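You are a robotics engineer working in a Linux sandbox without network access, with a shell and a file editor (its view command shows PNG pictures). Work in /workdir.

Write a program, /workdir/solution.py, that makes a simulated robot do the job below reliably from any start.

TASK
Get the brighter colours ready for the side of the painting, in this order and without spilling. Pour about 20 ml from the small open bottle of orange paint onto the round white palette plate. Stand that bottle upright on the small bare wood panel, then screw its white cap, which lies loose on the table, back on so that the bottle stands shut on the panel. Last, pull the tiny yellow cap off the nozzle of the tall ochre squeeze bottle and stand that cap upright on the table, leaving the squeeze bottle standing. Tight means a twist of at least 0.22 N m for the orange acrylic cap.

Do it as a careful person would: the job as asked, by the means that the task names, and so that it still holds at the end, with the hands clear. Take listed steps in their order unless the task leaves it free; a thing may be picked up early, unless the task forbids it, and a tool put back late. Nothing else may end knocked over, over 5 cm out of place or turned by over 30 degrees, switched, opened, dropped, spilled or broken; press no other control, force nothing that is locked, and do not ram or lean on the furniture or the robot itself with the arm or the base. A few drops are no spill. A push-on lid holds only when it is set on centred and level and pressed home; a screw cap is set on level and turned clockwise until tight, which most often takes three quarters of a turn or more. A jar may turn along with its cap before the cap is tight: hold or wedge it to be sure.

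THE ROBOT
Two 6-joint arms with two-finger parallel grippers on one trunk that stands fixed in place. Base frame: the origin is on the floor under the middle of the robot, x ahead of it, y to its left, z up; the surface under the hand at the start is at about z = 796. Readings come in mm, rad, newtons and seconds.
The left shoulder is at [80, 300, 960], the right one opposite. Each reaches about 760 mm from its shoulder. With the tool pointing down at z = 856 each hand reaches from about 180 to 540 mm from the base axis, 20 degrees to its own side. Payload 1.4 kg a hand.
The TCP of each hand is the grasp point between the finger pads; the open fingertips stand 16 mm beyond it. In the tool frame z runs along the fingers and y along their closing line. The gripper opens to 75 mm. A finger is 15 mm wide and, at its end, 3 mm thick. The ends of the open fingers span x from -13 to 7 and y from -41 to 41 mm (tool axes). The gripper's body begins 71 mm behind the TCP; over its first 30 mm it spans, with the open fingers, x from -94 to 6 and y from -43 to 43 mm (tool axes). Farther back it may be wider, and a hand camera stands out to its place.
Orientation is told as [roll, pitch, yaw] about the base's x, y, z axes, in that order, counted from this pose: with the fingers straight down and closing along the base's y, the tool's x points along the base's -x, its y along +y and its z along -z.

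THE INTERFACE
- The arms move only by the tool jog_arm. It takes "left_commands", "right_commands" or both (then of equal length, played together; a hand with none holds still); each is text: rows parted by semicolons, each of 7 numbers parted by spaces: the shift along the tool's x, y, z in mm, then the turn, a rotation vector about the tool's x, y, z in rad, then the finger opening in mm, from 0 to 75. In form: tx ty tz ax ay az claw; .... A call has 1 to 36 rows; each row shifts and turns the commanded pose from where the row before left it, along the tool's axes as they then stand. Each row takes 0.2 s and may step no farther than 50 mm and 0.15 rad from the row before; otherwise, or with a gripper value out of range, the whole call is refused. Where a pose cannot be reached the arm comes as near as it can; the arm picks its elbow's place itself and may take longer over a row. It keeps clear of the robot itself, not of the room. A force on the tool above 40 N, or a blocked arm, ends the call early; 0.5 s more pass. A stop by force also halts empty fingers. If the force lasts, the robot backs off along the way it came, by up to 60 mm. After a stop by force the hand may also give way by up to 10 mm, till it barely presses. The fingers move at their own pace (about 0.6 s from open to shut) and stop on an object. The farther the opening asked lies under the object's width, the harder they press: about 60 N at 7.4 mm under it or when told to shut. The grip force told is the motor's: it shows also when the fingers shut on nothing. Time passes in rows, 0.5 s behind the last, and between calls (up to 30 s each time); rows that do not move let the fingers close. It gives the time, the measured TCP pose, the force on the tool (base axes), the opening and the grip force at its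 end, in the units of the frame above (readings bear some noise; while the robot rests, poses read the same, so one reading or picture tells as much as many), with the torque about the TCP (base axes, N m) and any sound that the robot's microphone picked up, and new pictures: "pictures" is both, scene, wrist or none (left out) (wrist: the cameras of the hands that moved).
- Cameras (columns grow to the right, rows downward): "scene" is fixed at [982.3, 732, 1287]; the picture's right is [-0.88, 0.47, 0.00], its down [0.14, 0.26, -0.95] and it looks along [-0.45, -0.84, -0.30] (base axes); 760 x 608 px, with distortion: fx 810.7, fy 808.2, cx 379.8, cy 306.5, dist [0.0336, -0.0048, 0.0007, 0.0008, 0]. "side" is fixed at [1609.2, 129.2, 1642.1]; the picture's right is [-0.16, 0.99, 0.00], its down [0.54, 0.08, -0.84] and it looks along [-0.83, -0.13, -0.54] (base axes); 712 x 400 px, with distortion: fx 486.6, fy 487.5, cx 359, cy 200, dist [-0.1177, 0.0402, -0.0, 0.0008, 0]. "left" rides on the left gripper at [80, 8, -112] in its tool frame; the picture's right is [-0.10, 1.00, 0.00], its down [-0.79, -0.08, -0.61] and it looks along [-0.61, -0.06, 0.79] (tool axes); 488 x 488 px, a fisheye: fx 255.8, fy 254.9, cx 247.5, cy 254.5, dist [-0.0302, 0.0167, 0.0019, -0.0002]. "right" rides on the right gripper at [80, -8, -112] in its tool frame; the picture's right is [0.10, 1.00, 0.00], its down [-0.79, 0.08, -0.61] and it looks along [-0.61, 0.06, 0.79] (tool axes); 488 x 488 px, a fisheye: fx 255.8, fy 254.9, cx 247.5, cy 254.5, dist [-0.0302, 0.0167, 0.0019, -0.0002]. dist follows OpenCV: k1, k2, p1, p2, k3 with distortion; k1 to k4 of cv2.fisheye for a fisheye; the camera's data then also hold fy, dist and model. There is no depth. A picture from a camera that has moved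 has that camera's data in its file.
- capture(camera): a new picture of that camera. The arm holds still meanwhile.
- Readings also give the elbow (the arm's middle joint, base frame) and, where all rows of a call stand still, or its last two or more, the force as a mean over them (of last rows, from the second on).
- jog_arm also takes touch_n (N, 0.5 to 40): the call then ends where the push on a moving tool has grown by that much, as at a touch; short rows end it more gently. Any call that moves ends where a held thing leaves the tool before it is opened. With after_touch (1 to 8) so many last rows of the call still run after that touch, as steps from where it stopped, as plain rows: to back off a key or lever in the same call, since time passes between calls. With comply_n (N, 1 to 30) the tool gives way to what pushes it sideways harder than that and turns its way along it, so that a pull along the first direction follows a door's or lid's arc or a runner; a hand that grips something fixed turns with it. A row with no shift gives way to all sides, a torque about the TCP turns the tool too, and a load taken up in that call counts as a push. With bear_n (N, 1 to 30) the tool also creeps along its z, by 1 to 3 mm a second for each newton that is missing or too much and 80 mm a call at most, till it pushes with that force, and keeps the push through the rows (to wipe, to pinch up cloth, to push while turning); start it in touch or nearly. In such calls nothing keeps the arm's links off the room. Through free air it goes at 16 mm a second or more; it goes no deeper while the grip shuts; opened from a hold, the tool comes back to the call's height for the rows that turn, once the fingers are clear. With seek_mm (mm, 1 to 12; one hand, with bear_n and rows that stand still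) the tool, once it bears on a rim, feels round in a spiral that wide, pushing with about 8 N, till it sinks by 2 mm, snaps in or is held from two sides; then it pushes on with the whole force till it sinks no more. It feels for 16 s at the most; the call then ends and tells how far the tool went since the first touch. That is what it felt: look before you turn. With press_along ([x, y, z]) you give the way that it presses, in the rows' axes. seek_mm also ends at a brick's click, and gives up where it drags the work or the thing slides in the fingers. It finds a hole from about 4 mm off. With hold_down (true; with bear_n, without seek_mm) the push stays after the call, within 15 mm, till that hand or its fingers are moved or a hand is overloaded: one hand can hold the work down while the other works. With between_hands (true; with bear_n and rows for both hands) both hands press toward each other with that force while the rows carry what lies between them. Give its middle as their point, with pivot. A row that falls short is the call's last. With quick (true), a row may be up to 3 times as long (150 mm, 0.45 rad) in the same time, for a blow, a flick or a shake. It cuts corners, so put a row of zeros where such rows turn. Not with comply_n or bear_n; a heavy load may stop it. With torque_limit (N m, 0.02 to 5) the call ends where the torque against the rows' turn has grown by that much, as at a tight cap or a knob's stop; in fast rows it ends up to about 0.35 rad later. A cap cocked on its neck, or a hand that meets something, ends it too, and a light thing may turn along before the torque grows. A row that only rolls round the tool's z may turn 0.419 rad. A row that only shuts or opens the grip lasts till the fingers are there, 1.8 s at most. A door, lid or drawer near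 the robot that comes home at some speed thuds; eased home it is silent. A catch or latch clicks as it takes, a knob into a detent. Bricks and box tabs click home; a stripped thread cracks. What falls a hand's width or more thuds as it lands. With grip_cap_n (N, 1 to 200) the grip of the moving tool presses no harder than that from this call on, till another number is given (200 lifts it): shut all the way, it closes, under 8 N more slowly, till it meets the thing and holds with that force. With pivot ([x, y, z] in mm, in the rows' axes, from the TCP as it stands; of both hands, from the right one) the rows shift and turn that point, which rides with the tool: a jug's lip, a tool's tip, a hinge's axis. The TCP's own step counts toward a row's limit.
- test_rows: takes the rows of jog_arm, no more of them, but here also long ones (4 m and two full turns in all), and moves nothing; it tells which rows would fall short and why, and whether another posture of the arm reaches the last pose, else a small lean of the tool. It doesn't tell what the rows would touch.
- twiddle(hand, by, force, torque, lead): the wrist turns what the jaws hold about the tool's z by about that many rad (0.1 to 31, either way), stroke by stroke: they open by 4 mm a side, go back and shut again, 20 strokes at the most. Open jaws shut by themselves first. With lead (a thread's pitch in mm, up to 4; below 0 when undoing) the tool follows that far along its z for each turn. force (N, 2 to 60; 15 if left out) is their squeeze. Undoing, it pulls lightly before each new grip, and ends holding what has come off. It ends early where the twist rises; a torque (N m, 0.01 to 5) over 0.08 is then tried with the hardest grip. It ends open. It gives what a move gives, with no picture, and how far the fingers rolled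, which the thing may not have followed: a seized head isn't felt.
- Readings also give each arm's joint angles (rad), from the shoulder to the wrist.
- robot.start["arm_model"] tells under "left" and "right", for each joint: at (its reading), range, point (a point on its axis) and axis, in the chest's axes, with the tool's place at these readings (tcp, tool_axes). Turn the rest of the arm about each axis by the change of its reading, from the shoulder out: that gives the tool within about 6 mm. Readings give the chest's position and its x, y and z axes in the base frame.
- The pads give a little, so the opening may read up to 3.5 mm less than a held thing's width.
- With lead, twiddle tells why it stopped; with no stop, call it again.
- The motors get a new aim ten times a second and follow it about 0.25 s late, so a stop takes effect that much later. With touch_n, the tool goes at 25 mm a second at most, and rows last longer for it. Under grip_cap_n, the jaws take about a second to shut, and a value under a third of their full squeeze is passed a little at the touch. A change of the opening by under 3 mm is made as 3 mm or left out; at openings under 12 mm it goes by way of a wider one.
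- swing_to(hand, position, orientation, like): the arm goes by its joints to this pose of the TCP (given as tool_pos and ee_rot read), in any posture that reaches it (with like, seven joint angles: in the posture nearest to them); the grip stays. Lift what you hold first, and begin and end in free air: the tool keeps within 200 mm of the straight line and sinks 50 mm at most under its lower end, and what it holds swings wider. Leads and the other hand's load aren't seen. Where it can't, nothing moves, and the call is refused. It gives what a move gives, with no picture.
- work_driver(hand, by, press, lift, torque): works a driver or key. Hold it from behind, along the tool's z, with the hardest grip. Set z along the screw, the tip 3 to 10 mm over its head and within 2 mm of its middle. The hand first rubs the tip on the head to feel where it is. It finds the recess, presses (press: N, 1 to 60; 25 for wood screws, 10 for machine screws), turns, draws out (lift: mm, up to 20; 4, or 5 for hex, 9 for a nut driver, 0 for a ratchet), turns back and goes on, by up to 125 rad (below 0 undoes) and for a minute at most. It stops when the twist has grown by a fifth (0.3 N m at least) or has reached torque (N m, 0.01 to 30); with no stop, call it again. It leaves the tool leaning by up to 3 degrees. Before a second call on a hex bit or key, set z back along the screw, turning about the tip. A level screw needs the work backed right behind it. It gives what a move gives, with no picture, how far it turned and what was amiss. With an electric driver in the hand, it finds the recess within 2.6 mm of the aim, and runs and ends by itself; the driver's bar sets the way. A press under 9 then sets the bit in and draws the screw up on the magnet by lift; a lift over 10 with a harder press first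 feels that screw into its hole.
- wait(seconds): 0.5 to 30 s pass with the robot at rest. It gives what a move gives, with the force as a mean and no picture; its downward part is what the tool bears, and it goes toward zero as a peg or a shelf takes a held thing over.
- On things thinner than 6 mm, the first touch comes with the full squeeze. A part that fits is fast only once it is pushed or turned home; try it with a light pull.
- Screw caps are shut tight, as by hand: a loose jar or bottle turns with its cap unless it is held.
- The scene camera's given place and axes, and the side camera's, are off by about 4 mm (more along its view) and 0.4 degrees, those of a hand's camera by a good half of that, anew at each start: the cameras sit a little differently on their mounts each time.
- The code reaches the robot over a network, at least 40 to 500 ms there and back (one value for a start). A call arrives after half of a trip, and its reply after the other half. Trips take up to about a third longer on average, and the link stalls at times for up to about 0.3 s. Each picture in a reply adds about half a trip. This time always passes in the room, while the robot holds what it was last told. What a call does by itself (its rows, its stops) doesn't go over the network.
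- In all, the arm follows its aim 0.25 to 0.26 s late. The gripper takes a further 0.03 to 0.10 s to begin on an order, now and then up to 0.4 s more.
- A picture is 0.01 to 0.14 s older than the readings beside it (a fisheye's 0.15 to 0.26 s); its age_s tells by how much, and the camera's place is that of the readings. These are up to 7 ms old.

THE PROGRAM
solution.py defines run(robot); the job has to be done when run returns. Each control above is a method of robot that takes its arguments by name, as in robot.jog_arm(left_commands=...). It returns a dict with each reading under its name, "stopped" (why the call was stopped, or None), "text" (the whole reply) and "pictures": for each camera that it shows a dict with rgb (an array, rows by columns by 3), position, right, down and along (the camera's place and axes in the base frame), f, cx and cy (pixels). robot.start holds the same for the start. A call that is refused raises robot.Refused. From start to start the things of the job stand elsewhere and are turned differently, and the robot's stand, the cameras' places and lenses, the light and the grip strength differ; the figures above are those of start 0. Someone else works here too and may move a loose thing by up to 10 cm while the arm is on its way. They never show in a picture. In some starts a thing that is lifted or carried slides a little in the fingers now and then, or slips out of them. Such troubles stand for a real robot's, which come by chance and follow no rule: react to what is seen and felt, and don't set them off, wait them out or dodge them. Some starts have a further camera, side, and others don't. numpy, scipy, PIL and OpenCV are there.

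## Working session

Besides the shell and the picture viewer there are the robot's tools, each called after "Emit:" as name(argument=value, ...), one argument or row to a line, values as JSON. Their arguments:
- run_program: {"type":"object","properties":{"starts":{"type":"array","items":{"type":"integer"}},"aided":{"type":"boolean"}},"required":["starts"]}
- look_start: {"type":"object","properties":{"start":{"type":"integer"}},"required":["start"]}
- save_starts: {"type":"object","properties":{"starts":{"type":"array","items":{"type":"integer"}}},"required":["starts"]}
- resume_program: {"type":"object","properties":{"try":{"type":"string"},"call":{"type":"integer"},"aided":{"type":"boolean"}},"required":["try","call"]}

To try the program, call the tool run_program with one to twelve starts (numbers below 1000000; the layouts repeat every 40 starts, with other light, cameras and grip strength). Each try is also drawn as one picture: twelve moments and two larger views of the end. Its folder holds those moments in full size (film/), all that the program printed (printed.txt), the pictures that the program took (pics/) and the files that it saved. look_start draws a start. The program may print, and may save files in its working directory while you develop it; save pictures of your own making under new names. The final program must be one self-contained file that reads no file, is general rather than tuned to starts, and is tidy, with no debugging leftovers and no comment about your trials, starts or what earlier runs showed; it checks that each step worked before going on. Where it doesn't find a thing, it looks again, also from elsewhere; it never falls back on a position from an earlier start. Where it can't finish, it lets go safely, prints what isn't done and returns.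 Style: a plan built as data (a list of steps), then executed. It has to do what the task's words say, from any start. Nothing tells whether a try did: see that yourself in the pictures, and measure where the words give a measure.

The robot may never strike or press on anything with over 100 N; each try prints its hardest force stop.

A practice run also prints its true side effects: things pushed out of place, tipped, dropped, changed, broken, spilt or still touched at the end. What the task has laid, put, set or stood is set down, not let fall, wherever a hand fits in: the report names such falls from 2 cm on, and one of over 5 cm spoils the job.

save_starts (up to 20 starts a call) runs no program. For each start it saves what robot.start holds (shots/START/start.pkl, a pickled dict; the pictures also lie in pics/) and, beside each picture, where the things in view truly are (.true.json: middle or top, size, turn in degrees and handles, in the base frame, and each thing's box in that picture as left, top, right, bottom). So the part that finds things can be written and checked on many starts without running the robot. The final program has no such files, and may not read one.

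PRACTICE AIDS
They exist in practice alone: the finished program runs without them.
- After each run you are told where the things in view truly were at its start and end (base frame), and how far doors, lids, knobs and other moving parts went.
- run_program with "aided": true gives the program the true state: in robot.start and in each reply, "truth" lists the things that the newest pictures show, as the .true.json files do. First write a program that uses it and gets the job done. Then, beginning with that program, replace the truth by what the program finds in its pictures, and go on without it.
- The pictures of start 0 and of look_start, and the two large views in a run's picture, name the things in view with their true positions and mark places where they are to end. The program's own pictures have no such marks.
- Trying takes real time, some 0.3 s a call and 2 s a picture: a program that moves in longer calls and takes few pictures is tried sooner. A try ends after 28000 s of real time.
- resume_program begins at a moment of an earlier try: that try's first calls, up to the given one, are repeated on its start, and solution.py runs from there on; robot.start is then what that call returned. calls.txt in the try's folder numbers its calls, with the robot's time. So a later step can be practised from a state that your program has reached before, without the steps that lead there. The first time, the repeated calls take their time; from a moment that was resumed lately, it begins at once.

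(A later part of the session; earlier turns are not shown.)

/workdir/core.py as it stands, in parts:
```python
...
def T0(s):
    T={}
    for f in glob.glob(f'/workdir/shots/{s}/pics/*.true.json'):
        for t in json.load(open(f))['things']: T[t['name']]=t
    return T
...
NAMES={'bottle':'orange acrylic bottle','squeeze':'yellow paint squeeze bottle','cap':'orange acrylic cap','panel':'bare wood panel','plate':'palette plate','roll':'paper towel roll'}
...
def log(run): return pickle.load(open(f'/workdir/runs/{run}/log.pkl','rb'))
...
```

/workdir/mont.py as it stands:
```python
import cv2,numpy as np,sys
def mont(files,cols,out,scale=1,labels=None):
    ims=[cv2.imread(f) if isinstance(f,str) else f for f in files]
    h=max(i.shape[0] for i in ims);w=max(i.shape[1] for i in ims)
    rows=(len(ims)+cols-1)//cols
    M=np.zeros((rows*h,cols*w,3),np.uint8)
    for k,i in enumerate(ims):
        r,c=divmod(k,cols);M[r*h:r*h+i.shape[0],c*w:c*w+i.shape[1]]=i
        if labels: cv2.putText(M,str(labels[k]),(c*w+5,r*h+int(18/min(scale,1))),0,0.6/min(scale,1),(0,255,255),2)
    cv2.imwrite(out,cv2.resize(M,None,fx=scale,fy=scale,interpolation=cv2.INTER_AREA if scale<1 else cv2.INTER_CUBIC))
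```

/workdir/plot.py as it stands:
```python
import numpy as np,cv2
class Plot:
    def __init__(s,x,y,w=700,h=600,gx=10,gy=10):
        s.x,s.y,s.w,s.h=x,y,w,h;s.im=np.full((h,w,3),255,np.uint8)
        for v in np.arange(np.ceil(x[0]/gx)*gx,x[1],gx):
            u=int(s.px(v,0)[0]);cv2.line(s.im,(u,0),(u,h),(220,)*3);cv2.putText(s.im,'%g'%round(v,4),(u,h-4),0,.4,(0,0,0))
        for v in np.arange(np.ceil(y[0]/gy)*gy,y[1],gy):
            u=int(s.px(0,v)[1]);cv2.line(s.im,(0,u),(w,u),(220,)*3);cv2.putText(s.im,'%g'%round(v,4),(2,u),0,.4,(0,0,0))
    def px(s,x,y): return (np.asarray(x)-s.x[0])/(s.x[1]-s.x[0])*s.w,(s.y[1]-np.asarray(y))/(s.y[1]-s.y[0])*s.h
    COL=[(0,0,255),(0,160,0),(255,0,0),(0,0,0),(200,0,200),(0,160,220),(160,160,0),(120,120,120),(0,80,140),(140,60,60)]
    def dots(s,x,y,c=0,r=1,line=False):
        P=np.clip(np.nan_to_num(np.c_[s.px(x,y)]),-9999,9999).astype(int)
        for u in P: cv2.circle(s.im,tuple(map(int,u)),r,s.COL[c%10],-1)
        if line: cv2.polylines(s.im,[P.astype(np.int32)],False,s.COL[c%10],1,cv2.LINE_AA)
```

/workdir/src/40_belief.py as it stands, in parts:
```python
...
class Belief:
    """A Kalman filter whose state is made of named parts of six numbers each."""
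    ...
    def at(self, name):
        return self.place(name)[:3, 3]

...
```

Emit:
run_program(
  starts=[433,434,435,436,437,438,439,442,444,461,464,468],
)

```text
start 433: the program ran to its end; ended at 360 s after 206 calls; force stops 0; side effects: none; picture: runs/035_start433/film.png
truly, at the start (base frame, mm): orange acrylic bottle middle [369.0, -116.0, 871.0], turned 157.0 degrees; palette plate middle [750.0, -252.0, 816.0], turned -90.0 degrees; bare wood panel middle [440.0, -285.0, 804.0], turned 0.0 degrees; yellow paint squeeze bottle middle [560.0, -289.0, 903.0], turned 65.0 degrees; green flat brush middle [402.0, 307.0, 810.0], turned 28.0 degrees; orange acrylic cap middle [450.0, -410.0, 808.0], turned -90.0 degrees; nozzle cap middle [560.0, -289.0, 1005.0], turned 65.0 degrees; black pencil middle [555.0, 438.0, 804.0], turned 4.0 degrees; red tube plug middle [496.0, 496.0, 810.0], turned 12.0 degrees; gesso jar lid middle [438.0, 538.0, 829.0], turned -90.0 degrees; gesso jar middle [438.0, 538.0, 816.0], turned -90.0 degrees; clear brush guard middle [567.0, 482.0, 806.0], turned 13.0 degrees; brown pointed brush middle [573.0, 514.0, 808.0], turned -168.0 degrees; clear brush tube middle [571.0, 513.0, 810.0], turned 12.0 degrees; pink eraser middle [525.0, 554.0, 806.0], turned -76.0 degrees; paper towel roll middle [641.0, -463.0, 939.0], turned -90.0 degrees
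truly, at the end (base frame, mm): orange acrylic bottle middle [425.0, -271.0, 875.0], turned 16.0 degrees; palette plate middle [750.0, -252.0, 816.0], turned -90.0 degrees; bare wood panel middle [440.0, -285.0, 804.0], turned 0.0 degrees; yellow paint squeeze bottle middle [560.0, -289.0, 903.0], turned 66.0 degrees; orange acrylic cap middle [425.0, -271.0, 937.0], turned 2.0 degrees; green flat brush middle [402.0, 307.0, 810.0], turned 28.0 degrees; black pencil middle [555.0, 438.0, 804.0], turned 4.0 degrees; red tube plug middle [496.0, 496.0, 810.0], turned 12.0 degrees; gesso jar lid middle [438.0, 538.0, 829.0], turned -90.0 degrees; gesso jar middle [438.0, 538.0, 816.0], turned -90.0 degrees; clear brush guard middle [567.0, 482.0, 806.0], turned 13.0 degrees; nozzle cap middle [452.0, -409.0, 805.0], turned 112.0 degrees; brown pointed brush middle [573.0, 514.0, 808.0], turned -168.0 degrees; clear brush tube middle [571.0, 513.0, 810.0], turned 12.0 degrees; pink eraser middle [525.0, 554.0, 806.0], turned -76.0 degrees; paper towel roll middle [641.0, -463.0, 939.0], turned -90.0 degrees
truly, parts that move: pail's wire loop turns from 0 (shut) to 85 (open) degrees: -0 at the start, -0 to -0 on the way, -0 at the end
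About 19 ml of paint lie on the plate.
The white cap is tight: it stood a twist of 0.69 N m.
All done.

start 434: the program ran to its end; ended at 361 s after 209 calls; force stops 0; side effects: none; picture: runs/035_start434/film.png
truly, at the start (base frame, mm): orange acrylic bottle middle [470.0, -70.0, 871.0], turned -90.0 degrees; palette plate middle [750.0, -202.0, 816.0], turned -90.0 degrees; bare wood panel middle [467.0, -235.0, 804.0], turned 101.0 degrees; yellow paint squeeze bottle middle [605.0, -312.0, 903.0], turned -90.0 degrees; green flat brush middle [402.0, 357.0, 810.0], turned 28.0 degrees; orange acrylic cap middle [450.0, -360.0, 808.0], turned -90.0 degrees; nozzle cap middle [605.0, -312.0, 1005.0], turned -90.0 degrees; black pencil middle [555.0, 488.0, 804.0], turned 4.0 degrees; taped painting middle [620.0, 158.0, 802.0], turned -92.0 degrees; red tube plug middle [496.0, 546.0, 810.0], turned 12.0 degrees; paper towel roll middle [641.0, -413.0, 939.0], turned -90.0 degrees; roll's loose sheet middle [639.0, -448.0, 940.0], its own corners [[682.0, -407.0, 801.0], [586.0, -438.0, 800.0], [577.0, -429.0, 1076.0], [676.0, -396.0, 1078.0]], 7% lying open; gesso jar lid middle [438.0, 588.0, 829.0], turned -90.0 degrees; clear brush guard middle [567.0, 532.0, 806.0], turned 13.0 degrees; gesso jar middle [438.0, 588.0, 816.0], turned -90.0 degrees; brown pointed brush middle [573.0, 564.0, 808.0], turned -168.0 degrees
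truly, at the end (base frame, mm): orange acrylic bottle middle [467.0, -226.0, 875.0], turned 161.0 degrees; palette plate middle [750.0, -202.0, 816.0], turned -90.0 degrees; bare wood panel middle [467.0, -235.0, 804.0], turned 101.0 degrees; yellow paint squeeze bottle middle [603.0, -312.0, 903.0], turned -90.0 degrees; orange acrylic cap middle [467.0, -226.0, 937.0], turned 7.0 degrees; green flat brush middle [402.0, 357.0, 810.0], turned 28.0 degrees; taped painting middle [620.0, 158.0, 802.0], turned -92.0 degrees; black pencil middle [555.0, 488.0, 804.0], turned 4.0 degrees; nozzle cap middle [449.0, -362.0, 805.0], turned 5.0 degrees; red tube plug middle [496.0, 546.0, 810.0], turned 12.0 degrees; paper towel roll middle [641.0, -413.0, 939.0], turned -90.0 degrees; clear brush guard middle [567.0, 532.0, 806.0], turned 13.0 degrees; gesso jar lid middle [438.0, 588.0, 829.0], turned -90.0 degrees; roll's loose sheet middle [639.0, -448.0, 940.0], its own corners [[682.0, -407.0, 801.0], [586.0, -438.0, 800.0], [577.0, -429.0, 1076.0], [676.0, -396.0, 1078.0]], 7% lying open; gesso jar middle [438.0, 588.0, 816.0], turned -90.0 degrees; brown pointed brush middle [573.0, 564.0, 808.0], turned -168.0 degrees
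truly, parts that move: pail's wire loop turns from 0 (shut) to 85 (open) degrees: -0 at the start, -0 to -0 on the way, -0 at the end
About 22 ml of paint lie on the plate.
The white cap is tight: it stood a twist of 0.67 N m.
All done.

start 435: the program ran to its end; ended at 334 s after 198 calls; force stops 0; side effects: none; picture: runs/035_start435/film.png
truly, at the start (base frame, mm): orange acrylic bottle middle [368.0, -34.0, 871.0], turned -44.0 degrees; palette plate middle [750.0, -202.0, 816.0], turned -90.0 degrees; bare wood panel middle [436.0, -246.0, 804.0], turned 79.0 degrees; yellow paint squeeze bottle middle [575.0, -257.0, 903.0], turned 76.0 degrees; green flat brush middle [402.0, 357.0, 810.0], turned 28.0 degrees; orange acrylic cap middle [450.0, -360.0, 808.0], turned -90.0 degrees; nozzle cap middle [575.0, -257.0, 1005.0], turned 76.0 degrees; black pencil middle [555.0, 488.0, 804.0], turned 4.0 degrees; paper towel roll middle [641.0, -413.0, 939.0], turned -90.0 degrees; red tube plug middle [496.0, 546.0, 810.0], turned 12.0 degrees; taped painting middle [620.0, 158.0, 802.0], turned -92.0 degrees; roll's loose sheet middle [639.0, -448.0, 940.0], its own corners [[682.0, -407.0, 801.0], [586.0, -438.0, 800.0], [577.0, -429.0, 1076.0], [676.0, -396.0, 1078.0]], 7% lying open; gesso jar lid middle [438.0, 588.0, 829.0], turned -90.0 degrees; clear brush guard middle [567.0, 532.0, 806.0], turned 13.0 degrees; gesso jar middle [438.0, 588.0, 816.0], turned -90.0 degrees; brown pointed brush middle [573.0, 564.0, 808.0], turned -168.0 degrees
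truly, at the end (base frame, mm): orange acrylic bottle middle [434.0, -253.0, 875.0], turned 179.0 degrees; palette plate middle [750.0, -202.0, 816.0], turned -90.0 degrees; bare wood panel middle [436.0, -246.0, 804.0], turned 79.0 degrees; yellow paint squeeze bottle middle [575.0, -257.0, 903.0], turned 75.0 degrees; orange acrylic cap middle [434.0, -253.0, 937.0], turned -3.0 degrees; green flat brush middle [402.0, 357.0, 810.0], turned 28.0 degrees; nozzle cap middle [450.0, -363.0, 805.0], turned 140.0 degrees; black pencil middle [555.0, 488.0, 804.0], turned 4.0 degrees; taped painting middle [620.0, 158.0, 802.0], turned -92.0 degrees; paper towel roll middle [641.0, -413.0, 939.0], turned -90.0 degrees; gesso jar lid middle [438.0, 588.0, 829.0], turned -90.0 degrees; roll's loose sheet middle [639.0, -448.0, 940.0], its own corners [[682.0, -407.0, 801.0], [586.0, -438.0, 800.0], [577.0, -429.0, 1076.0], [676.0, -396.0, 1078.0]], 7% lying open; clear brush guard middle [567.0, 532.0, 806.0], turned 13.0 degrees; brown pointed brush middle [573.0, 564.0, 808.0], turned -168.0 degrees; clear brush tube middle [571.0, 563.0, 810.0], turned 12.0 degrees; pink eraser middle [525.0, 604.0, 806.0], turned -76.0 degrees
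truly, parts that move: pail's wire loop turns from 0 (shut) to 85 (open) degrees: -0 at the start, -0 to -0 on the way, -0 at the end
About 22 ml of paint lie on the plate.
The white cap is tight: it stood a twist of 0.57 N m.
All done.

start 436: the program ran to its end; ended at 356 s after 239 calls; force stops 0; side effects: none; picture: runs/035_start436/film.png
truly, at the start (base frame, mm): orange acrylic bottle middle [520.0, -20.0, 871.0], turned -90.0 degrees; palette plate middle [800.0, -152.0, 816.0], turned -90.0 degrees; bare wood panel middle [570.0, -176.0, 804.0], turned 98.0 degrees; yellow paint squeeze bottle middle [587.0, -344.0, 903.0], turned 13.0 degrees; orange acrylic cap middle [500.0, -310.0, 808.0], turned -90.0 degrees; green flat brush middle [452.0, 407.0, 810.0], turned 28.0 degrees; nozzle cap middle [587.0, -344.0, 1005.0], turned 13.0 degrees; taped painting middle [670.0, 208.0, 802.0], turned -92.0 degrees; paper towel roll middle [691.0, -363.0, 939.0], turned -90.0 degrees; roll's loose sheet middle [689.0, -398.0, 940.0], its own corners [[732.0, -357.0, 801.0], [636.0, -388.0, 800.0], [627.0, -379.0, 1076.0], [726.0, -346.0, 1078.0]], 7% lying open; black pencil middle [605.0, 538.0, 804.0], turned 4.0 degrees; red tube plug middle [546.0, 596.0, 810.0], turned 12.0 degrees; gesso jar lid middle [488.0, 638.0, 829.0], turned -90.0 degrees; gesso jar middle [488.0, 638.0, 816.0], turned -90.0 degrees; clear brush guard middle [617.0, 582.0, 806.0], turned 13.0 degrees; brown pointed brush middle [623.0, 614.0, 808.0], turned -168.0 degrees
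truly, at the end (base frame, mm): orange acrylic bottle middle [554.0, -158.0, 875.0], turned -121.0 degrees; palette plate middle [800.0, -152.0, 816.0], turned -90.0 degrees; bare wood panel middle [571.0, -176.0, 804.0], turned 98.0 degrees; yellow paint squeeze bottle middle [587.0, -344.0, 903.0], turned 13.0 degrees; green flat brush middle [452.0, 407.0, 810.0], turned 28.0 degrees; orange acrylic cap middle [554.0, -158.0, 937.0], turned 68.0 degrees; nozzle cap middle [504.0, -312.0, 805.0], turned 4.0 degrees; taped painting middle [670.0, 208.0, 802.0], turned -92.0 degrees; paper towel roll middle [691.0, -363.0, 939.0], turned -90.0 degrees; roll's loose sheet middle [689.0, -398.0, 940.0], its own corners [[732.0, -357.0, 801.0], [636.0, -388.0, 800.0], [627.0, -379.0, 1076.0], [726.0, -346.0, 1078.0]], 7% lying open; black pencil middle [605.0, 538.0, 804.0], turned 4.0 degrees; red tube plug middle [546.0, 596.0, 810.0], turned 12.0 degrees; gesso jar lid middle [488.0, 638.0, 829.0], turned -90.0 degrees; gesso jar middle [488.0, 638.0, 816.0], turned -90.0 degrees; clear brush guard middle [617.0, 582.0, 806.0], turned 13.0 degrees; brown pointed brush middle [623.0, 614.0, 808.0], turned -168.0 degrees
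truly, parts that move: pail's wire loop turns from 0 (shut) to 85 (open) degrees: -0 at the start, -0 to -0 on the way, -0 at the end
About 19 ml of paint lie on the plate.
The white cap is tight: it stood a twist of 0.79 N m.
All done.

start 437: the program ran to its end; ended at 380 s after 209 calls; force stops 0; side effects: none; picture: runs/035_start437/film.png
truly, at the start (base frame, mm): orange acrylic bottle middle [403.0, -7.0, 871.0], turned -64.0 degrees; palette plate middle [800.0, -202.0, 816.0], turned -90.0 degrees; bare wood panel middle [490.0, -235.0, 804.0], turned 0.0 degrees; yellow paint squeeze bottle middle [620.0, -238.0, 903.0], turned 109.0 degrees; green flat brush middle [452.0, 357.0, 810.0], turned 28.0 degrees; orange acrylic cap middle [500.0, -360.0, 808.0], turned -90.0 degrees; nozzle cap middle [620.0, -238.0, 1005.0], turned 109.0 degrees; black pencil middle [605.0, 488.0, 804.0], turned 4.0 degrees; red tube plug middle [546.0, 546.0, 810.0], turned 12.0 degrees; gesso jar lid middle [488.0, 588.0, 829.0], turned -90.0 degrees; gesso jar middle [488.0, 588.0, 816.0], turned -90.0 degrees; taped painting middle [670.0, 158.0, 802.0], turned -92.0 degrees; paper towel roll middle [691.0, -413.0, 939.0], turned -90.0 degrees; clear brush guard middle [617.0, 532.0, 806.0], turned 13.0 degrees; roll's loose sheet middle [689.0, -448.0, 940.0], its own corners [[732.0, -407.0, 801.0], [636.0, -438.0, 800.0], [627.0, -429.0, 1076.0], [726.0, -396.0, 1078.0]], 7% lying open; brown pointed brush middle [623.0, 564.0, 808.0], turned -168.0 degrees
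truly, at the end (base frame, mm): orange acrylic bottle middle [474.0, -213.0, 875.0], turned -106.0 degrees; palette plate middle [800.0, -202.0, 816.0], turned -90.0 degrees; bare wood panel middle [490.0, -234.0, 804.0], turned 0.0 degrees; yellow paint squeeze bottle middle [620.0, -238.0, 903.0], turned 109.0 degrees; orange acrylic cap middle [474.0, -213.0, 937.0], turned 8.0 degrees; green flat brush middle [452.0, 357.0, 810.0], turned 28.0 degrees; nozzle cap middle [500.0, -359.0, 805.0], turned 135.0 degrees; black pencil middle [605.0, 488.0, 804.0], turned 4.0 degrees; red tube plug middle [546.0, 546.0, 810.0], turned 12.0 degrees; gesso jar lid middle [488.0, 588.0, 829.0], turned -90.0 degrees; gesso jar middle [488.0, 588.0, 816.0], turned -90.0 degrees; taped painting middle [670.0, 158.0, 802.0], turned -92.0 degrees; clear brush guard middle [617.0, 532.0, 806.0], turned 13.0 degrees; paper towel roll middle [691.0, -413.0, 939.0], turned -90.0 degrees; roll's loose sheet middle [689.0, -448.0, 940.0], its own corners [[732.0, -407.0, 801.0], [636.0, -438.0, 800.0], [627.0, -429.0, 1076.0], [726.0, -396.0, 1078.0]], 7% lying open; brown pointed brush middle [623.0, 564.0, 808.0], turned -168.0 degrees
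truly, parts that move: pail's wire loop turns from 0 (shut) to 85 (open) degrees: -0 at the start, -0 to -0 on the way, -0 at the end
About 20 ml of paint lie on the plate.
The white cap is tight: it stood a twist of 0.73 N m.
All done.

start 438: the program ran to its end; ended at 426 s after 269 calls; force stops 0; side effects: none; picture: runs/035_start438/film.png
truly, at the start (base frame, mm): orange acrylic bottle middle [408.0, -9.0, 871.0], turned -17.0 degrees; palette plate middle [800.0, -202.0, 816.0], turned -90.0 degrees; bare wood panel middle [527.0, -213.0, 804.0], turned 93.0 degrees; yellow paint squeeze bottle middle [579.0, -360.0, 903.0], turned 98.0 degrees; green flat brush middle [452.0, 357.0, 810.0], turned 28.0 degrees; orange acrylic cap middle [500.0, -360.0, 808.0], turned -90.0 degrees; nozzle cap middle [579.0, -360.0, 1005.0], turned 98.0 degrees; black pencil middle [605.0, 488.0, 804.0], turned 4.0 degrees; red tube plug middle [546.0, 546.0, 810.0], turned 12.0 degrees; gesso jar lid middle [488.0, 588.0, 829.0], turned -90.0 degrees; gesso jar middle [488.0, 588.0, 816.0], turned -90.0 degrees; taped painting middle [670.0, 158.0, 802.0], turned -92.0 degrees; paper towel roll middle [691.0, -413.0, 939.0], turned -90.0 degrees; clear brush guard middle [617.0, 532.0, 806.0], turned 13.0 degrees; roll's loose sheet middle [689.0, -448.0, 940.0], its own corners [[732.0, -407.0, 801.0], [636.0, -438.0, 800.0], [627.0, -429.0, 1076.0], [726.0, -396.0, 1078.0]], 7% lying open; brown pointed brush middle [623.0, 564.0, 808.0], turned -168.0 degrees
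truly, at the end (base frame, mm): orange acrylic bottle middle [511.0, -196.0, 875.0], turned -70.0 degrees; palette plate middle [800.0, -202.0, 816.0], turned -90.0 degrees; bare wood panel middle [527.0, -213.0, 804.0], turned 93.0 degrees; yellow paint squeeze bottle middle [579.0, -360.0, 903.0], turned 98.0 degrees; green flat brush middle [452.0, 357.0, 810.0], turned 28.0 degrees; orange acrylic cap middle [511.0, -196.0, 937.0], turned 64.0 degrees; nozzle cap middle [504.0, -361.0, 805.0], turned 127.0 degrees; black pencil middle [605.0, 488.0, 804.0], turned 4.0 degrees; red tube plug middle [546.0, 546.0, 810.0], turned 12.0 degrees; gesso jar lid middle [488.0, 588.0, 829.0], turned -90.0 degrees; taped painting middle [670.0, 158.0, 802.0], turned -92.0 degrees; gesso jar middle [488.0, 588.0, 816.0], turned -90.0 degrees; paper towel roll middle [691.0, -413.0, 939.0], turned -90.0 degrees; clear brush guard middle [617.0, 532.0, 806.0], turned 13.0 degrees; roll's loose sheet middle [689.0, -448.0, 940.0], its own corners [[732.0, -407.0, 801.0], [636.0, -438.0, 800.0], [627.0, -429.0, 1076.0], [726.0, -396.0, 1078.0]], 7% lying open; brown pointed brush middle [623.0, 564.0, 808.0], turned -168.0 degrees
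truly, parts that move: pail's wire loop turns from 0 (shut) to 85 (open) degrees: -0 at the start, -0 to -0 on the way, -0 at the end
  (call 22) Could not take the orange bottle: the right arm was stopped: stopped in row 6 (right hand): the held thing left the tool; the commanded pose is now the measured one.
About 19 ml of paint lie on the plate.
The white cap is tight: it stood a twist of 0.71 N m.
All done.

start 439: the program ran to its end; ended at 333 s after 215 calls; force stops 0; side effects: none; picture: runs/035_start439/film.png
truly, at the start (base frame, mm): orange acrylic bottle middle [394.0, -63.0, 871.0], turned -176.0 degrees; palette plate middle [800.0, -202.0, 816.0], turned -90.0 degrees; bare wood panel middle [490.0, -235.0, 804.0], turned 0.0 degrees; yellow paint squeeze bottle middle [609.0, -253.0, 903.0], turned -83.0 degrees; green flat brush middle [452.0, 357.0, 810.0], turned 28.0 degrees; orange acrylic cap middle [500.0, -360.0, 808.0], turned -90.0 degrees; nozzle cap middle [609.0, -253.0, 1005.0], turned -83.0 degrees; black pencil middle [605.0, 488.0, 804.0], turned 4.0 degrees; red tube plug middle [546.0, 546.0, 810.0], turned 12.0 degrees; gesso jar lid middle [488.0, 588.0, 829.0], turned -90.0 degrees; gesso jar middle [488.0, 588.0, 816.0], turned -90.0 degrees; taped painting middle [670.0, 158.0, 802.0], turned -92.0 degrees; paper towel roll middle [691.0, -413.0, 939.0], turned -90.0 degrees; clear brush guard middle [617.0, 532.0, 806.0], turned 13.0 degrees; roll's loose sheet middle [689.0, -448.0, 940.0], its own corners [[732.0, -407.0, 801.0], [636.0, -438.0, 800.0], [627.0, -429.0, 1076.0], [726.0, -396.0, 1078.0]], 7% lying open; brown pointed brush middle [623.0, 564.0, 808.0], turned -168.0 degrees
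truly, at the end (base frame, mm): orange acrylic bottle middle [482.0, -210.0, 875.0], turned 149.0 degrees; palette plate middle [800.0, -202.0, 816.0], turned -90.0 degrees; bare wood panel middle [490.0, -234.0, 804.0], turned 0.0 degrees; yellow paint squeeze bottle middle [609.0, -253.0, 903.0], turned -82.0 degrees; green flat brush middle [452.0, 357.0, 810.0], turned 28.0 degrees; orange acrylic cap middle [482.0, -210.0, 937.0], turned 24.0 degrees; nozzle cap middle [501.0, -362.0, 805.0], turned -38.0 degrees; black pencil middle [605.0, 488.0, 804.0], turned 4.0 degrees; red tube plug middle [546.0, 546.0, 810.0], turned 12.0 degrees; gesso jar lid middle [488.0, 588.0, 829.0], turned -90.0 degrees; taped painting middle [670.0, 158.0, 802.0], turned -92.0 degrees; gesso jar middle [488.0, 588.0, 816.0], turned -90.0 degrees; clear brush guard middle [617.0, 532.0, 806.0], turned 13.0 degrees; paper towel roll middle [691.0, -413.0, 939.0], turned -90.0 degrees; roll's loose sheet middle [689.0, -448.0, 940.0], its own corners [[732.0, -407.0, 801.0], [636.0, -438.0, 800.0], [627.0, -429.0, 1076.0], [726.0, -396.0, 1078.0]], 7% lying open; brown pointed brush middle [623.0, 564.0, 808.0], turned -168.0 degrees
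truly, parts that move: pail's wire loop turns from 0 (shut) to 85 (open) degrees: -0 at the start, -0 to -0 on the way, -0 at the end
About 19 ml of paint lie on the plate.
The white cap is tight: it stood a twist of 0.60 N m.
All done.

start 442: the program ran to its end; ended at 327 s after 197 calls; force stops 0; side effects: none; picture: runs/035_start442/film.png
truly, at the start (base frame, mm): orange acrylic bottle middle [470.0, -70.0, 871.0], turned -90.0 degrees; palette plate middle [750.0, -202.0, 816.0], turned -90.0 degrees; bare wood panel middle [440.0, -235.0, 804.0], turned 0.0 degrees; yellow paint squeeze bottle middle [571.0, -282.0, 903.0], turned -3.0 degrees; green flat brush middle [402.0, 357.0, 810.0], turned 28.0 degrees; orange acrylic cap middle [450.0, -360.0, 808.0], turned -90.0 degrees; nozzle cap middle [571.0, -282.0, 1005.0], turned -3.0 degrees; black pencil middle [555.0, 488.0, 804.0], turned 4.0 degrees; red tube plug middle [496.0, 546.0, 810.0], turned 12.0 degrees; taped painting middle [620.0, 158.0, 802.0], turned -92.0 degrees; paper towel roll middle [641.0, -413.0, 939.0], turned -90.0 degrees; roll's loose sheet middle [639.0, -448.0, 940.0], its own corners [[682.0, -407.0, 801.0], [586.0, -438.0, 800.0], [577.0, -429.0, 1076.0], [676.0, -396.0, 1078.0]], 7% lying open; gesso jar lid middle [438.0, 588.0, 829.0], turned -90.0 degrees; clear brush guard middle [567.0, 532.0, 806.0], turned 13.0 degrees; gesso jar middle [438.0, 588.0, 816.0], turned -90.0 degrees; brown pointed brush middle [573.0, 564.0, 808.0], turned -168.0 degrees
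truly, at the end (base frame, mm): orange acrylic bottle middle [444.0, -230.0, 875.0], turned -100.0 degrees; palette plate middle [750.0, -203.0, 816.0], turned -90.0 degrees; bare wood panel middle [441.0, -235.0, 804.0], turned 0.0 degrees; yellow paint squeeze bottle middle [568.0, -282.0, 903.0], turned -4.0 degrees; orange acrylic cap middle [444.0, -230.0, 937.0], turned 3.0 degrees; green flat brush middle [402.0, 357.0, 810.0], turned 28.0 degrees; nozzle cap middle [448.0, -364.0, 805.0], turned 73.0 degrees; black pencil middle [555.0, 488.0, 804.0], turned 4.0 degrees; taped painting middle [620.0, 158.0, 802.0], turned -92.0 degrees; red tube plug middle [496.0, 546.0, 810.0], turned 12.0 degrees; paper towel roll middle [641.0, -413.0, 939.0], turned -90.0 degrees; gesso jar lid middle [438.0, 588.0, 829.0], turned -90.0 degrees; clear brush guard middle [567.0, 532.0, 806.0], turned 13.0 degrees; roll's loose sheet middle [639.0, -448.0, 940.0], its own corners [[682.0, -407.0, 801.0], [586.0, -438.0, 800.0], [577.0, -429.0, 1076.0], [676.0, -396.0, 1078.0]], 7% lying open; gesso jar middle [438.0, 588.0, 816.0], turned -90.0 degrees; brown pointed brush middle [573.0, 564.0, 808.0], turned -168.0 degrees
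truly, parts that move: pail's wire loop turns from 0 (shut) to 85 (open) degrees: -0 at the start, -0 to -0 on the way, -0 at the end
About 21 ml of paint lie on the plate.
The white cap is tight: it stood a twist of 0.75 N m.
All done.

start 444: the program ran to its end; ended at 301 s after 191 calls; force stops 0; side effects: none; picture: runs/035_start444/film.png
truly, at the start (base frame, mm): orange acrylic bottle middle [367.0, -43.0, 871.0], turned -121.0 degrees; palette plate middle [750.0, -152.0, 816.0], turned -90.0 degrees; bare wood panel middle [440.0, -185.0, 804.0], turned 0.0 degrees; yellow paint squeeze bottle middle [573.0, -213.0, 903.0], turned -41.0 degrees; orange acrylic cap middle [450.0, -310.0, 808.0], turned -90.0 degrees; green flat brush middle [402.0, 407.0, 810.0], turned 28.0 degrees; nozzle cap middle [573.0, -213.0, 1005.0], turned -41.0 degrees; taped painting middle [620.0, 208.0, 802.0], turned -92.0 degrees; paper towel roll middle [641.0, -363.0, 939.0], turned -90.0 degrees; roll's loose sheet middle [639.0, -398.0, 940.0], its own corners [[682.0, -357.0, 801.0], [586.0, -388.0, 800.0], [577.0, -379.0, 1076.0], [676.0, -346.0, 1078.0]], 7% lying open; black pencil middle [555.0, 538.0, 804.0], turned 4.0 degrees; red tube plug middle [496.0, 596.0, 810.0], turned 12.0 degrees; clear brush guard middle [567.0, 582.0, 806.0], turned 13.0 degrees; gesso jar lid middle [438.0, 638.0, 829.0], turned -90.0 degrees; gesso jar middle [438.0, 638.0, 816.0], turned -90.0 degrees; brown pointed brush middle [573.0, 614.0, 808.0], turned -168.0 degrees
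truly, at the end (base frame, mm): orange acrylic bottle middle [441.0, -182.0, 875.0], turned -146.0 degrees; palette plate middle [750.0, -152.0, 816.0], turned -90.0 degrees; bare wood panel middle [440.0, -185.0, 804.0], turned 0.0 degrees; yellow paint squeeze bottle middle [573.0, -214.0, 903.0], turned -41.0 degrees; orange acrylic cap middle [441.0, -182.0, 937.0], turned 9.0 degrees; green flat brush middle [402.0, 407.0, 810.0], turned 28.0 degrees; taped painting middle [620.0, 208.0, 802.0], turned -92.0 degrees; nozzle cap middle [453.0, -312.0, 805.0], turned 31.0 degrees; paper towel roll middle [641.0, -363.0, 939.0], turned -90.0 degrees; roll's loose sheet middle [639.0, -398.0, 940.0], its own corners [[682.0, -357.0, 801.0], [586.0, -388.0, 800.0], [577.0, -379.0, 1076.0], [676.0, -346.0, 1078.0]], 7% lying open; black pencil middle [555.0, 538.0, 804.0], turned 4.0 degrees; clear brush guard middle [567.0, 582.0, 806.0], turned 13.0 degrees; brown pointed brush middle [573.0, 614.0, 808.0], turned -168.0 degrees; clear brush tube middle [571.0, 613.0, 810.0], turned 12.0 degrees; pink eraser middle [525.0, 654.0, 806.0], turned -76.0 degrees; black flat brush middle [772.0, -401.0, 902.0], turned 87.0 degrees
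truly, parts that move: pail's wire loop turns from 0 (shut) to 85 (open) degrees: -0 at the start, -0 to -0 on the way, -0 at the end
About 19 ml of paint lie on the plate.
The white cap is tight: it stood a twist of 0.60 N m.
All done.

start 461: the program ran to its end; ended at 344 s after 193 calls; force stops 0; side effects: none; picture: runs/035_start461/film.png
truly, at the start (base frame, mm): orange acrylic bottle middle [470.0, -20.0, 871.0], turned -90.0 degrees; palette plate middle [750.0, -152.0, 816.0], turned -90.0 degrees; bare wood panel middle [459.0, -174.0, 804.0], turned 83.0 degrees; yellow paint squeeze bottle middle [557.0, -304.0, 903.0], turned 90.0 degrees; orange acrylic cap middle [450.0, -310.0, 808.0], turned -90.0 degrees; green flat brush middle [402.0, 407.0, 810.0], turned 28.0 degrees; nozzle cap middle [557.0, -304.0, 1005.0], turned 90.0 degrees; taped painting middle [620.0, 208.0, 802.0], turned -92.0 degrees; paper towel roll middle [641.0, -363.0, 939.0], turned -90.0 degrees; roll's loose sheet middle [639.0, -398.0, 940.0], its own corners [[682.0, -357.0, 801.0], [586.0, -388.0, 800.0], [577.0, -379.0, 1076.0], [676.0, -346.0, 1078.0]], 7% lying open; black pencil middle [555.0, 538.0, 804.0], turned 4.0 degrees; red tube plug middle [496.0, 596.0, 810.0], turned 12.0 degrees; clear brush guard middle [567.0, 582.0, 806.0], turned 13.0 degrees; gesso jar lid middle [438.0, 638.0, 829.0], turned -90.0 degrees; gesso jar middle [438.0, 638.0, 816.0], turned -90.0 degrees; brown pointed brush middle [573.0, 614.0, 808.0], turned -168.0 degrees
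truly, at the end (base frame, mm): orange acrylic bottle middle [464.0, -175.0, 875.0], turned 156.0 degrees; palette plate middle [750.0, -152.0, 816.0], turned -90.0 degrees; bare wood panel middle [460.0, -174.0, 804.0], turned 83.0 degrees; yellow paint squeeze bottle middle [557.0, -304.0, 903.0], turned 90.0 degrees; orange acrylic cap middle [464.0, -175.0, 937.0], turned 70.0 degrees; green flat brush middle [402.0, 407.0, 810.0], turned 28.0 degrees; nozzle cap middle [458.0, -314.0, 805.0], turned 136.0 degrees; paper towel roll middle [641.0, -363.0, 939.0], turned -90.0 degrees; taped painting middle [620.0, 208.0, 802.0], turned -92.0 degrees; roll's loose sheet middle [639.0, -398.0, 940.0], its own corners [[682.0, -357.0, 801.0], [586.0, -388.0, 800.0], [577.0, -379.0, 1076.0], [676.0, -346.0, 1078.0]], 7% lying open; black pencil middle [555.0, 538.0, 804.0], turned 4.0 degrees; red tube plug middle [496.0, 596.0, 810.0], turned 12.0 degrees; gesso jar lid middle [438.0, 638.0, 829.0], turned -90.0 degrees; clear brush guard middle [567.0, 582.0, 806.0], turned 13.0 degrees; gesso jar middle [438.0, 638.0, 816.0], turned -90.0 degrees; brown pointed brush middle [573.0, 614.0, 808.0], turned -168.0 degrees
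truly, parts that move: pail's wire loop turns from 0 (shut) to 85 (open) degrees: -0 at the start, -0 to -0 on the way, -0 at the end; teal spray bottle trigger turns from 0 (shut) to 18 (open) degrees: -0 at the start, -0 to -0 on the way, -0 at the end
About 19 ml of paint lie on the plate.
The white cap is tight: it stood a twist of 0.75 N m.
All done.

start 464: the program ran to its end; ended at 352 s after 220 calls; force stops 0; side effects: none; picture: runs/035_start464/film.png
truly, at the start (base frame, mm): orange acrylic bottle middle [730.0, -95.0, 871.0], turned 59.0 degrees; palette plate middle [598.0, -500.0, 816.0], turned -180.0 degrees; bare wood panel middle [550.0, -218.0, 804.0], turned 13.0 degrees; yellow paint squeeze bottle middle [488.0, -355.0, 903.0], turned 180.0 degrees; orange acrylic cap middle [440.0, -200.0, 808.0], turned -180.0 degrees; paper towel roll middle [387.0, -391.0, 939.0], turned 180.0 degrees; roll's loose sheet middle [352.0, -389.0, 940.0], its own corners [[393.0, -432.0, 801.0], [362.0, -336.0, 800.0], [369.0, -326.0, 1076.0], [404.0, -426.0, 1078.0]], 7% lying open; nozzle cap middle [488.0, -355.0, 1005.0], turned 180.0 degrees; black flat brush middle [349.0, -522.0, 902.0], turned -3.0 degrees; wide wash brush middle [345.0, -545.0, 901.0], turned -10.0 degrees; water pail middle [402.0, -550.0, 856.0], turned 180.0 degrees; pail's wire loop middle [407.0, -645.0, 898.0], turned to -0.0 degrees (shut 0.0, open 85.0)
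truly, at the end (base frame, mm): orange acrylic bottle middle [554.0, -197.0, 875.0], turned -2.0 degrees; palette plate middle [598.0, -500.0, 816.0], turned -180.0 degrees; bare wood panel middle [550.0, -218.0, 804.0], turned 13.0 degrees; yellow paint squeeze bottle middle [488.0, -355.0, 903.0], turned 180.0 degrees; orange acrylic cap middle [554.0, -197.0, 937.0], turned -79.0 degrees; nozzle cap middle [443.0, -198.0, 805.0], turned -125.0 degrees; paper towel roll middle [387.0, -391.0, 939.0], turned 180.0 degrees; roll's loose sheet middle [352.0, -389.0, 940.0], its own corners [[393.0, -432.0, 801.0], [362.0, -336.0, 800.0], [369.0, -326.0, 1076.0], [404.0, -426.0, 1078.0]], 7% lying open; black flat brush middle [349.0, -522.0, 902.0], turned -3.0 degrees
truly, parts that move: pail's wire loop turns from 0 (shut) to 85 (open) degrees: -0 at the start, -0 to -0 on the way, -0 at the end; teal spray bottle trigger turns from 0 (shut) to 18 (open) degrees: -0 at the start, -0 to -0 on the way, -0 at the end
About 22 ml of paint lie on the plate.
The white cap is tight: it stood a twist of 0.62 N m.
All done.

start 468: the program ran to its end; ended at 354 s after 174 calls; force stops 0; side effects: none; picture: runs/035_start468/film.png
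truly, at the start (base frame, mm): orange acrylic bottle middle [470.0, -20.0, 871.0], turned -90.0 degrees; palette plate middle [750.0, -152.0, 816.0], turned -90.0 degrees; bare wood panel middle [459.0, -217.0, 804.0], turned 91.0 degrees; yellow paint squeeze bottle middle [539.0, -337.0, 903.0], turned -84.0 degrees; orange acrylic cap middle [450.0, -310.0, 808.0], turned -90.0 degrees; green flat brush middle [402.0, 407.0, 810.0], turned 28.0 degrees; nozzle cap middle [539.0, -337.0, 1005.0], turned -84.0 degrees; taped painting middle [620.0, 208.0, 802.0], turned -92.0 degrees; paper towel roll middle [641.0, -363.0, 939.0], turned -90.0 degrees; roll's loose sheet middle [639.0, -398.0, 940.0], its own corners [[682.0, -357.0, 801.0], [586.0, -388.0, 800.0], [577.0, -379.0, 1076.0], [676.0, -346.0, 1078.0]], 7% lying open; black pencil middle [555.0, 538.0, 804.0], turned 4.0 degrees; red tube plug middle [496.0, 596.0, 810.0], turned 12.0 degrees; clear brush guard middle [567.0, 582.0, 806.0], turned 13.0 degrees; gesso jar lid middle [438.0, 638.0, 829.0], turned -90.0 degrees; gesso jar middle [438.0, 638.0, 816.0], turned -90.0 degrees; brown pointed brush middle [573.0, 614.0, 808.0], turned -168.0 degrees
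truly, at the end (base frame, mm): orange acrylic bottle middle [463.0, -219.0, 875.0], turned 155.0 degrees; palette plate middle [750.0, -152.0, 816.0], turned -90.0 degrees; bare wood panel middle [459.0, -217.0, 804.0], turned 91.0 degrees; yellow paint squeeze bottle middle [539.0, -337.0, 903.0], turned -84.0 degrees; orange acrylic cap middle [463.0, -219.0, 937.0], turned 34.0 degrees; green flat brush middle [402.0, 407.0, 810.0], turned 28.0 degrees; paper towel roll middle [641.0, -363.0, 939.0], turned -90.0 degrees; nozzle cap middle [444.0, -327.0, 805.0], turned -61.0 degrees; taped painting middle [620.0, 208.0, 802.0], turned -92.0 degrees; roll's loose sheet middle [639.0, -398.0, 940.0], its own corners [[682.0, -357.0, 801.0], [586.0, -388.0, 800.0], [577.0, -379.0, 1076.0], [676.0, -346.0, 1078.0]], 7% lying open; black pencil middle [555.0, 538.0, 804.0], turned 4.0 degrees; clear brush guard middle [567.0, 582.0, 806.0], turned 13.0 degrees; brown pointed brush middle [573.0, 614.0, 808.0], turned -168.0 degrees; clear brush tube middle [571.0, 613.0, 810.0], turned 12.0 degrees; black flat brush middle [772.0, -401.0, 902.0], turned 87.0 degrees; wide wash brush middle [795.0, -405.0, 901.0], turned 80.0 degrees
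truly, parts that move: pail's wire loop turns from 0 (shut) to 85 (open) degrees: -0 at the start, -0 to -0 on the way, -0 at the end; teal spray bottle trigger turns from 0 (shut) to 18 (open) degrees: -0 at the start, -0 to -0 on the way, -0 at the end
About 20 ml of paint lie on the plate.
The white cap is tight: it stood a twist of 0.57 N m.
All done.
```

```bash
cd /workdir && python3 sm.py 035 | sed 's/\[[0-9. ]*@/[@/; s/Mz\[[^]]*\]//'; for r in runs/02[0-9]_start* runs/03*_start*; do [ -f $r/trace.txt ] && awk -v r=${r#runs/} '/^== /{s=$2" "$3" "$4} s!~/first|find the/ && /^   put/ && $0!~/right/ && prev!~/grip_cap_n/ {print r, s, "|", $2,$3,$4,$5,$6} {prev=$0}' $r/trace.txt | head -2; done | cut -c1-110 | head -40
```

```text
start433 sv0:1 | sv3 | tb6 | po20 N:pla [@82.6] | sb8 N:pan | hb6 | tc12 | seat11 taps1 | scr41 str6  | lg3 | pt9 | st10 | w2
start434 sv0:1 | sv3 R:cap | tb5 | po20 N:pla [@80.3] | sb6 N:pan | hb9 | tc5 | seat18 taps2 | scr45 str8  | lg3 | pt11 | st9 | w2
start435 sv0:1 | sv3 | tb6 | po23 N:pla [@85.4] | sb8 N:pan | hb5 | tc7 | seat12 taps1 | scr41 str7  | lg3 | pt6 | st9 | w2
start436 sv0:1 | sv3 | tb5 | po22 [@85.1] | sb8 N:pan | hb5 | tc9 R:cap N:cap | seat9 taps0 | scr80 str13  | lg3 | pt6 N:squ | st9 | w2
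start437 sv0:1 | sv3 | tb6 | po25 N:pla [@89.1] | sb7 N:pan | hb5 | tc8 | seat9 taps0 | scr43 str7  | lg3 P:bot | pt16 | st9 | w2
start438 sv0:1 | sv3 | tb8 P:bot STOP FAILED | tb9 | po22 N:pla [@83.5] | sb7 N:pan | hb5 | tc7 | seat9 taps0 | scr56 str9  | lg3 | pt32 N:squ | st11 | w2
start439 sv0:1 | sv3 | tb5 | po23 N:pla [@86.3] | sb8 N:pan | hb9 | tc6 | seat9 taps1 | scr45 str8  | lg3 | pt15 | st8 | w2
start442 sv0:1 | sv3 | tb6 | po21 N:pla [@81.6] | sb8 N:pan P:bot | hb5 | tc7 | seat6 taps0 | scr38 str6  | lg3 | pt16 | st8 | w2
start444 sv0:1 | sv3 | tb5 | po22 N:pla [@85.9] | sb7 N:pan | hb8 | tc7 | seat9 taps0 | scr36 str6  | lg3 | pt10 | st9 | w2
start461 sv0:1 | sv3 R:cap,cap,cap | tb7 | po24 N:pla [@87.4] | sb7 N:pan | hb5 | tc8 | seat17 taps2 | scr29 str5  | lg3 | pt7 | st10 | w2
start464 sv0:1 | sv3 | tb5 | po23 N:pla [@84.3] | sb7 N:pan | hb5 | tc11 | seat6 taps0 | scr64 str11  | lg3 N:bot | pt7 N:squ | st9 | w2
start468 sv0:1 | sv3 | tb6 | po22 N:pla,pla [@82.5] | sb7 N:pan | hb5 | tc5 | seat7 taps0 | scr33 str5  | lg3 | pt6 | st9 | w2
020_start104 take the white | bottle [ 535.2 -203.2 871.5]
020_start116 take the white | cap [ 810.6 -203.3 808.
020_start116 take the white | cap [951.5 26. 808. ]
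022_start113 let go of | bottle [ 418.6 -265.6 871.5]
022_start147 stand the bottle | panel [ 392.2 -238.9 804.5]
022_start147 stand the bottle | panel [ 408.6 -243.2 804.5]
025_start247 stand the bottle | panel [ 423.9 -198.5 804.5]
025_start247 stand the bottle | panel [ 433.9 -178.5 804.5]
028_start325 hold the bottle | bottle [ 488.7 -232. 871.5]
028_start325 hold the bottle | bottle [ 498. -236.8 871.5]
028_start327 stand the bottle | panel [ 449.5 -186.2 804.5]
028_start327 stand the bottle | panel [ 446.6 -184.8 804.5]
028_start337 stand the bottle | panel [ 501.9 -186.4 804.5]
028_start337 stand the bottle | panel [ 502.3 -186.9 804.5]
028_start338 stand the bottle | panel [ 470.7 -184. 804.5]
030_start364 stand the bottle | panel [ 448.8 -185.3 804.5]
030_start381 stand the bottle | panel [ 446.3 -177.1 804.5]
030_start381 stand the bottle | panel [ 431.6 -176.4 804.5]
030_start382 stand the bottle | panel [ 524.5 -245.9 804.5]
030_start382 stand the bottle | panel [ 527.6 -243.8 804.5]
030_start385 stand the bottle | panel [ 445.4 -180.4 804.5]
030_start387 stand the bottle | panel [ 384.7 -235.7 804.5]
030_start388 let go of | bottle [ 503.2 -246.9 871.5]
030_start388 let go of | bottle [ 503.2 -246.9 871.5]
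031_start415 stand the bottle | panel [ 518.7 -218. 804.5]
031_start415 stand the bottle | panel [ 510.8 -206.8 804.5]
035_start437 let go of | bottle [ 509.7 -206.8 871.5]
035_start442 stand the bottle | panel [ 426.4 -249.2 804.5]
```

```bash
cd /workdir && ls shots | wc -l; cat > t84.py <<'E'
from core import *
import sys,re
worst={}
for d in sorted(glob.glob('runs/02[0-9]_start*')+glob.glob('runs/03[0-9]_start*')):
    run=d[5:];s=int(run.split('start')[1])%40
    try: L=log(run)
    except Exception: continue
    t=T0(s)
    if not t: continue
    out=[]
    for title,names in (('take the orange',('bottle','squeeze','plate','panel','cap')),('pour',('bottle',)),('set the white',('squeeze','plate','panel'))):
        es=[e for e in L if e[0]=='state' and e[1].startswith(title)]
        if not es: continue
        st=pickle.loads(es[0][3])[0];b=Belief();vars(b).update(st['belief'])
        for n in names:
            if NAMES[n] in t and n in b.base:
                e=b.at(n)[:2]-t[NAMES[n]]['centre'][:2]
                if np.linalg.norm(e)>22: out.append('%s:%s %s'%(title[:6],n,e.round()))
    if out: print(run,*out)
E
timeout 550 python3 t84.py
```

```text
41
020_start101 pour:bottle [-23.  -4.]
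030_start388 pour:bottle [-22.   4.]
031_start415 set th:panel [-13.  19.]
```

```bash
cd /workdir && ls dev runs | tr '\n' ' ' | sed 's/_start[0-9]* /_ /g' | tr ' ' '\n' | uniq -c | tr '\n' ' '; for f in dev/*.py; do [ $f != dev/trace.py ] && { echo "--- $f"; head -30 $f; }; done | cut -c1-200 | head -80; grep -l "moved by\|someone" runs/*/printed.txt runs/*/calls.txt 2>/dev/null | head
```

```text
      1 dev:       1 base.py       1 cam.py       1 dog.py       1 dump.py       1 dumpall.py       1 e1.py       1 e2.py       1 e3.py       1 e4.py       1 e5.py       1 e6.py       1 fit.py       1 kin.py       1 noside.py       1 p1.py       1 plan0.py       1 stir.py       1 trace.py       1 vis.py       1        1 runs:       1 003_       1 004_       1 005_       4 006_       4 007_       8 008_       2 009_       4 010_       4 011_       3 012_       2 013_       2 014_       2 015_       2 016_       1 017_       4 018_       6 019_       8 020_       1 021_       8 022_       6 023_      12 024_      12 025_       1 027_      12 028_       4 029_      12 030_      12 031_      12 032_       1 033_      12 034_      12 035_ --- dev/base.py
import numpy as np, cv2, pickle, json
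from scipy.spatial.transform import Rotation as Rot
DOWN=np.diag([-1.,1.,-1.])
def rv(v): return Rot.from_rotvec(np.asarray(v,float)).as_matrix()
def logm(R): return Rot.from_matrix(R).as_rotvec()
def pose(p,R):
    T=np.eye(4);T[:3,:3]=R;T[:3,3]=p;return T
def read_pose(r,h):
    return pose(r[h+'_tool_pos'],Rot.from_euler('xyz',r[h+'_ee_rot']).as_matrix()@DOWN)
def aim(az,dip,roll=0):
    "tool pointing at azimuth az, dip below horizontal (deg)"
    return rv([0,0,np.radians(az)])@rv([0,-np.radians(90-dip),0])@DOWN@rv([0,0,np.radians(roll)])
LIM=np.array([[-2.583,3.019],[-1.536,2.059],[0.035,3.054],[-1.536,1.536],[0.035,3.107],[-2.059,2.059]])
def ik(T,h):
    s=1 if h=='left' else -1
    R=T[:3,:3];W=T[:3,3]+R@[-44,0,-166.3]-[60,300*s,960]
    az=np.arctan2(W[1],W[0]);Rl=rv([0,0,-az])@R
    z=Rl[:,2];side=np.arcsin(np.clip(z[1],-1,1));pit=np.arctan2(z[0],z[2])%(2*np.pi)
    r=np.hypot(W[0],W[1])-20-74*np.sin(pit);hh=W[2]-74*np.cos(pit)
    c=(r*r+hh*hh-264**2-252.2**2)/(2*264*252.2)
    if abs(c)>1: return None
    e=np.arccos(c);q2=np.arctan2(r,hh)-np.arctan2(252.2*np.sin(e),264+252.2*c);q3=e+0.2402
    B=rv([0,pit,0])@rv([-side,0,0]);M=B.T@Rl
    return np.array([az,q2,q3,pit-q2-q3,side,np.arctan2(M[1,0],M[0,0])])
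class Arm:
    def __init__(s,robot,h):
        s.r=robot;s.h=h;s.cmd=read_pose(robot.start,h);s.claw=robot.start[h+'_finger_gap'];s.last=robot.start
        if s.claw>74:s.claw=75
    def rows(s,Ts,step=30,turn=0.12):
        out=[];A=s.cmd
--- dev/cam.py
class Cam:
    def __init__(s,p):
        s.rgb=p.get('rgb');s.R=np.array([p['right'],p['down'],p['along']],float).T
        u,_,vt=np.linalg.svd(s.R);s.R=u@vt
        s.p=np.array(p['position'],float);s.f=np.array([p['f'],p.get('fy',p['f'])]);s.c=np.array([p['cx'],p['cy']]);s.k=np.array(p.get('dist',[0]*5),float);s.fish=p.get('model')=='fisheye'
    def px(s,P):
        return s.pxc((np.asarray(P,float)-s.p)@s.R)
    def pxc(s,Q):
        k=s.k
        if s.fish:
            r=np.hypot(Q[...,0],Q[...,1])+1e-9;t=np.arctan2(r,Q[...,2]);t2=t*t
            m=Q[...,:2]*(t*(1+t2*(k[0]+t2*(k[1]+t2*(k[2]+t2*k[3]))))/r)[...,None]
        else:
            x=Q[...,0]/Q[...,2];y=Q[...,1]/Q[...,2];r=x*x+y*y;g=1+r*(k[0]+r*(k[1]+r*k[4]))
            m=np.stack([x*g+2*k[2]*x*y+k[3]*(r+2*x*x),y*g+k[2]*(r+2*y*y)+2*k[3]*x*y],-1)
        return m*s.f+s.c
    def rayc(s,uv):
        uv=np.asarray(uv,float);m=(uv-s.c)/s.f;k=s.k
        if s.fish:
            d=np.linalg.norm(m,axis=-1)+1e-9;t=d.copy()
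            for _ in range(10):
                t2=t*t;t=d/(1+t2*(k[0]+t2*(k[1]+t2*(k[2]+t2*k[3]))))
            return np.concatenate([m*(np.sin(t)/d)[...,None],np.cos(t)[...,None]],-1)
        Q=np.concatenate([m,np.ones(m.shape[:-1]+(1,))],-1)
        for _ in range(8): Q[...,:2]+=(uv-s.pxc(Q))/s.f
        return Q/np.linalg.norm(Q,axis=-1,keepdims=True)
    def ray(s,uv): return s.rayc(uv)@s.R.T
    def hit(s,uv,z):
        d=s.ray(uv);return s.p+d*((z-s.p[2])/d[...,2])[...,None]
--- dev/dog.py
import threading as _th, os as _os, sys as _sys, faulthandler as _fh
_run=run
def run(robot,_limit=1500):
    def bark():
        print('WATCHDOG',flush=True);_fh.dump_traceback(file=_sys.__stderr__);_os._exit(3)
    tm=_th.Timer(_limit,bark);tm.daemon=True;tm.start()
    try: _run(robot)
    finally: tm.cancel()
--- dev/dump.py

def dump(job):
    arm = job.right
    pouring = Pouring(np.array([560.0, -20, 900]), 25, -40)
    job.travel(arm, tipped(job, pouring, [0])[0], pace=15)
    arm.go(*tipped(job, pouring, range(0, 121, 5)), pace=15)
    job.robot.wait(seconds=30)
    print("tilt", lean(job.belief.place("bottle")))
PLAN = PLAN[:3] + [Step("dump", dump, {}, 0)]
```

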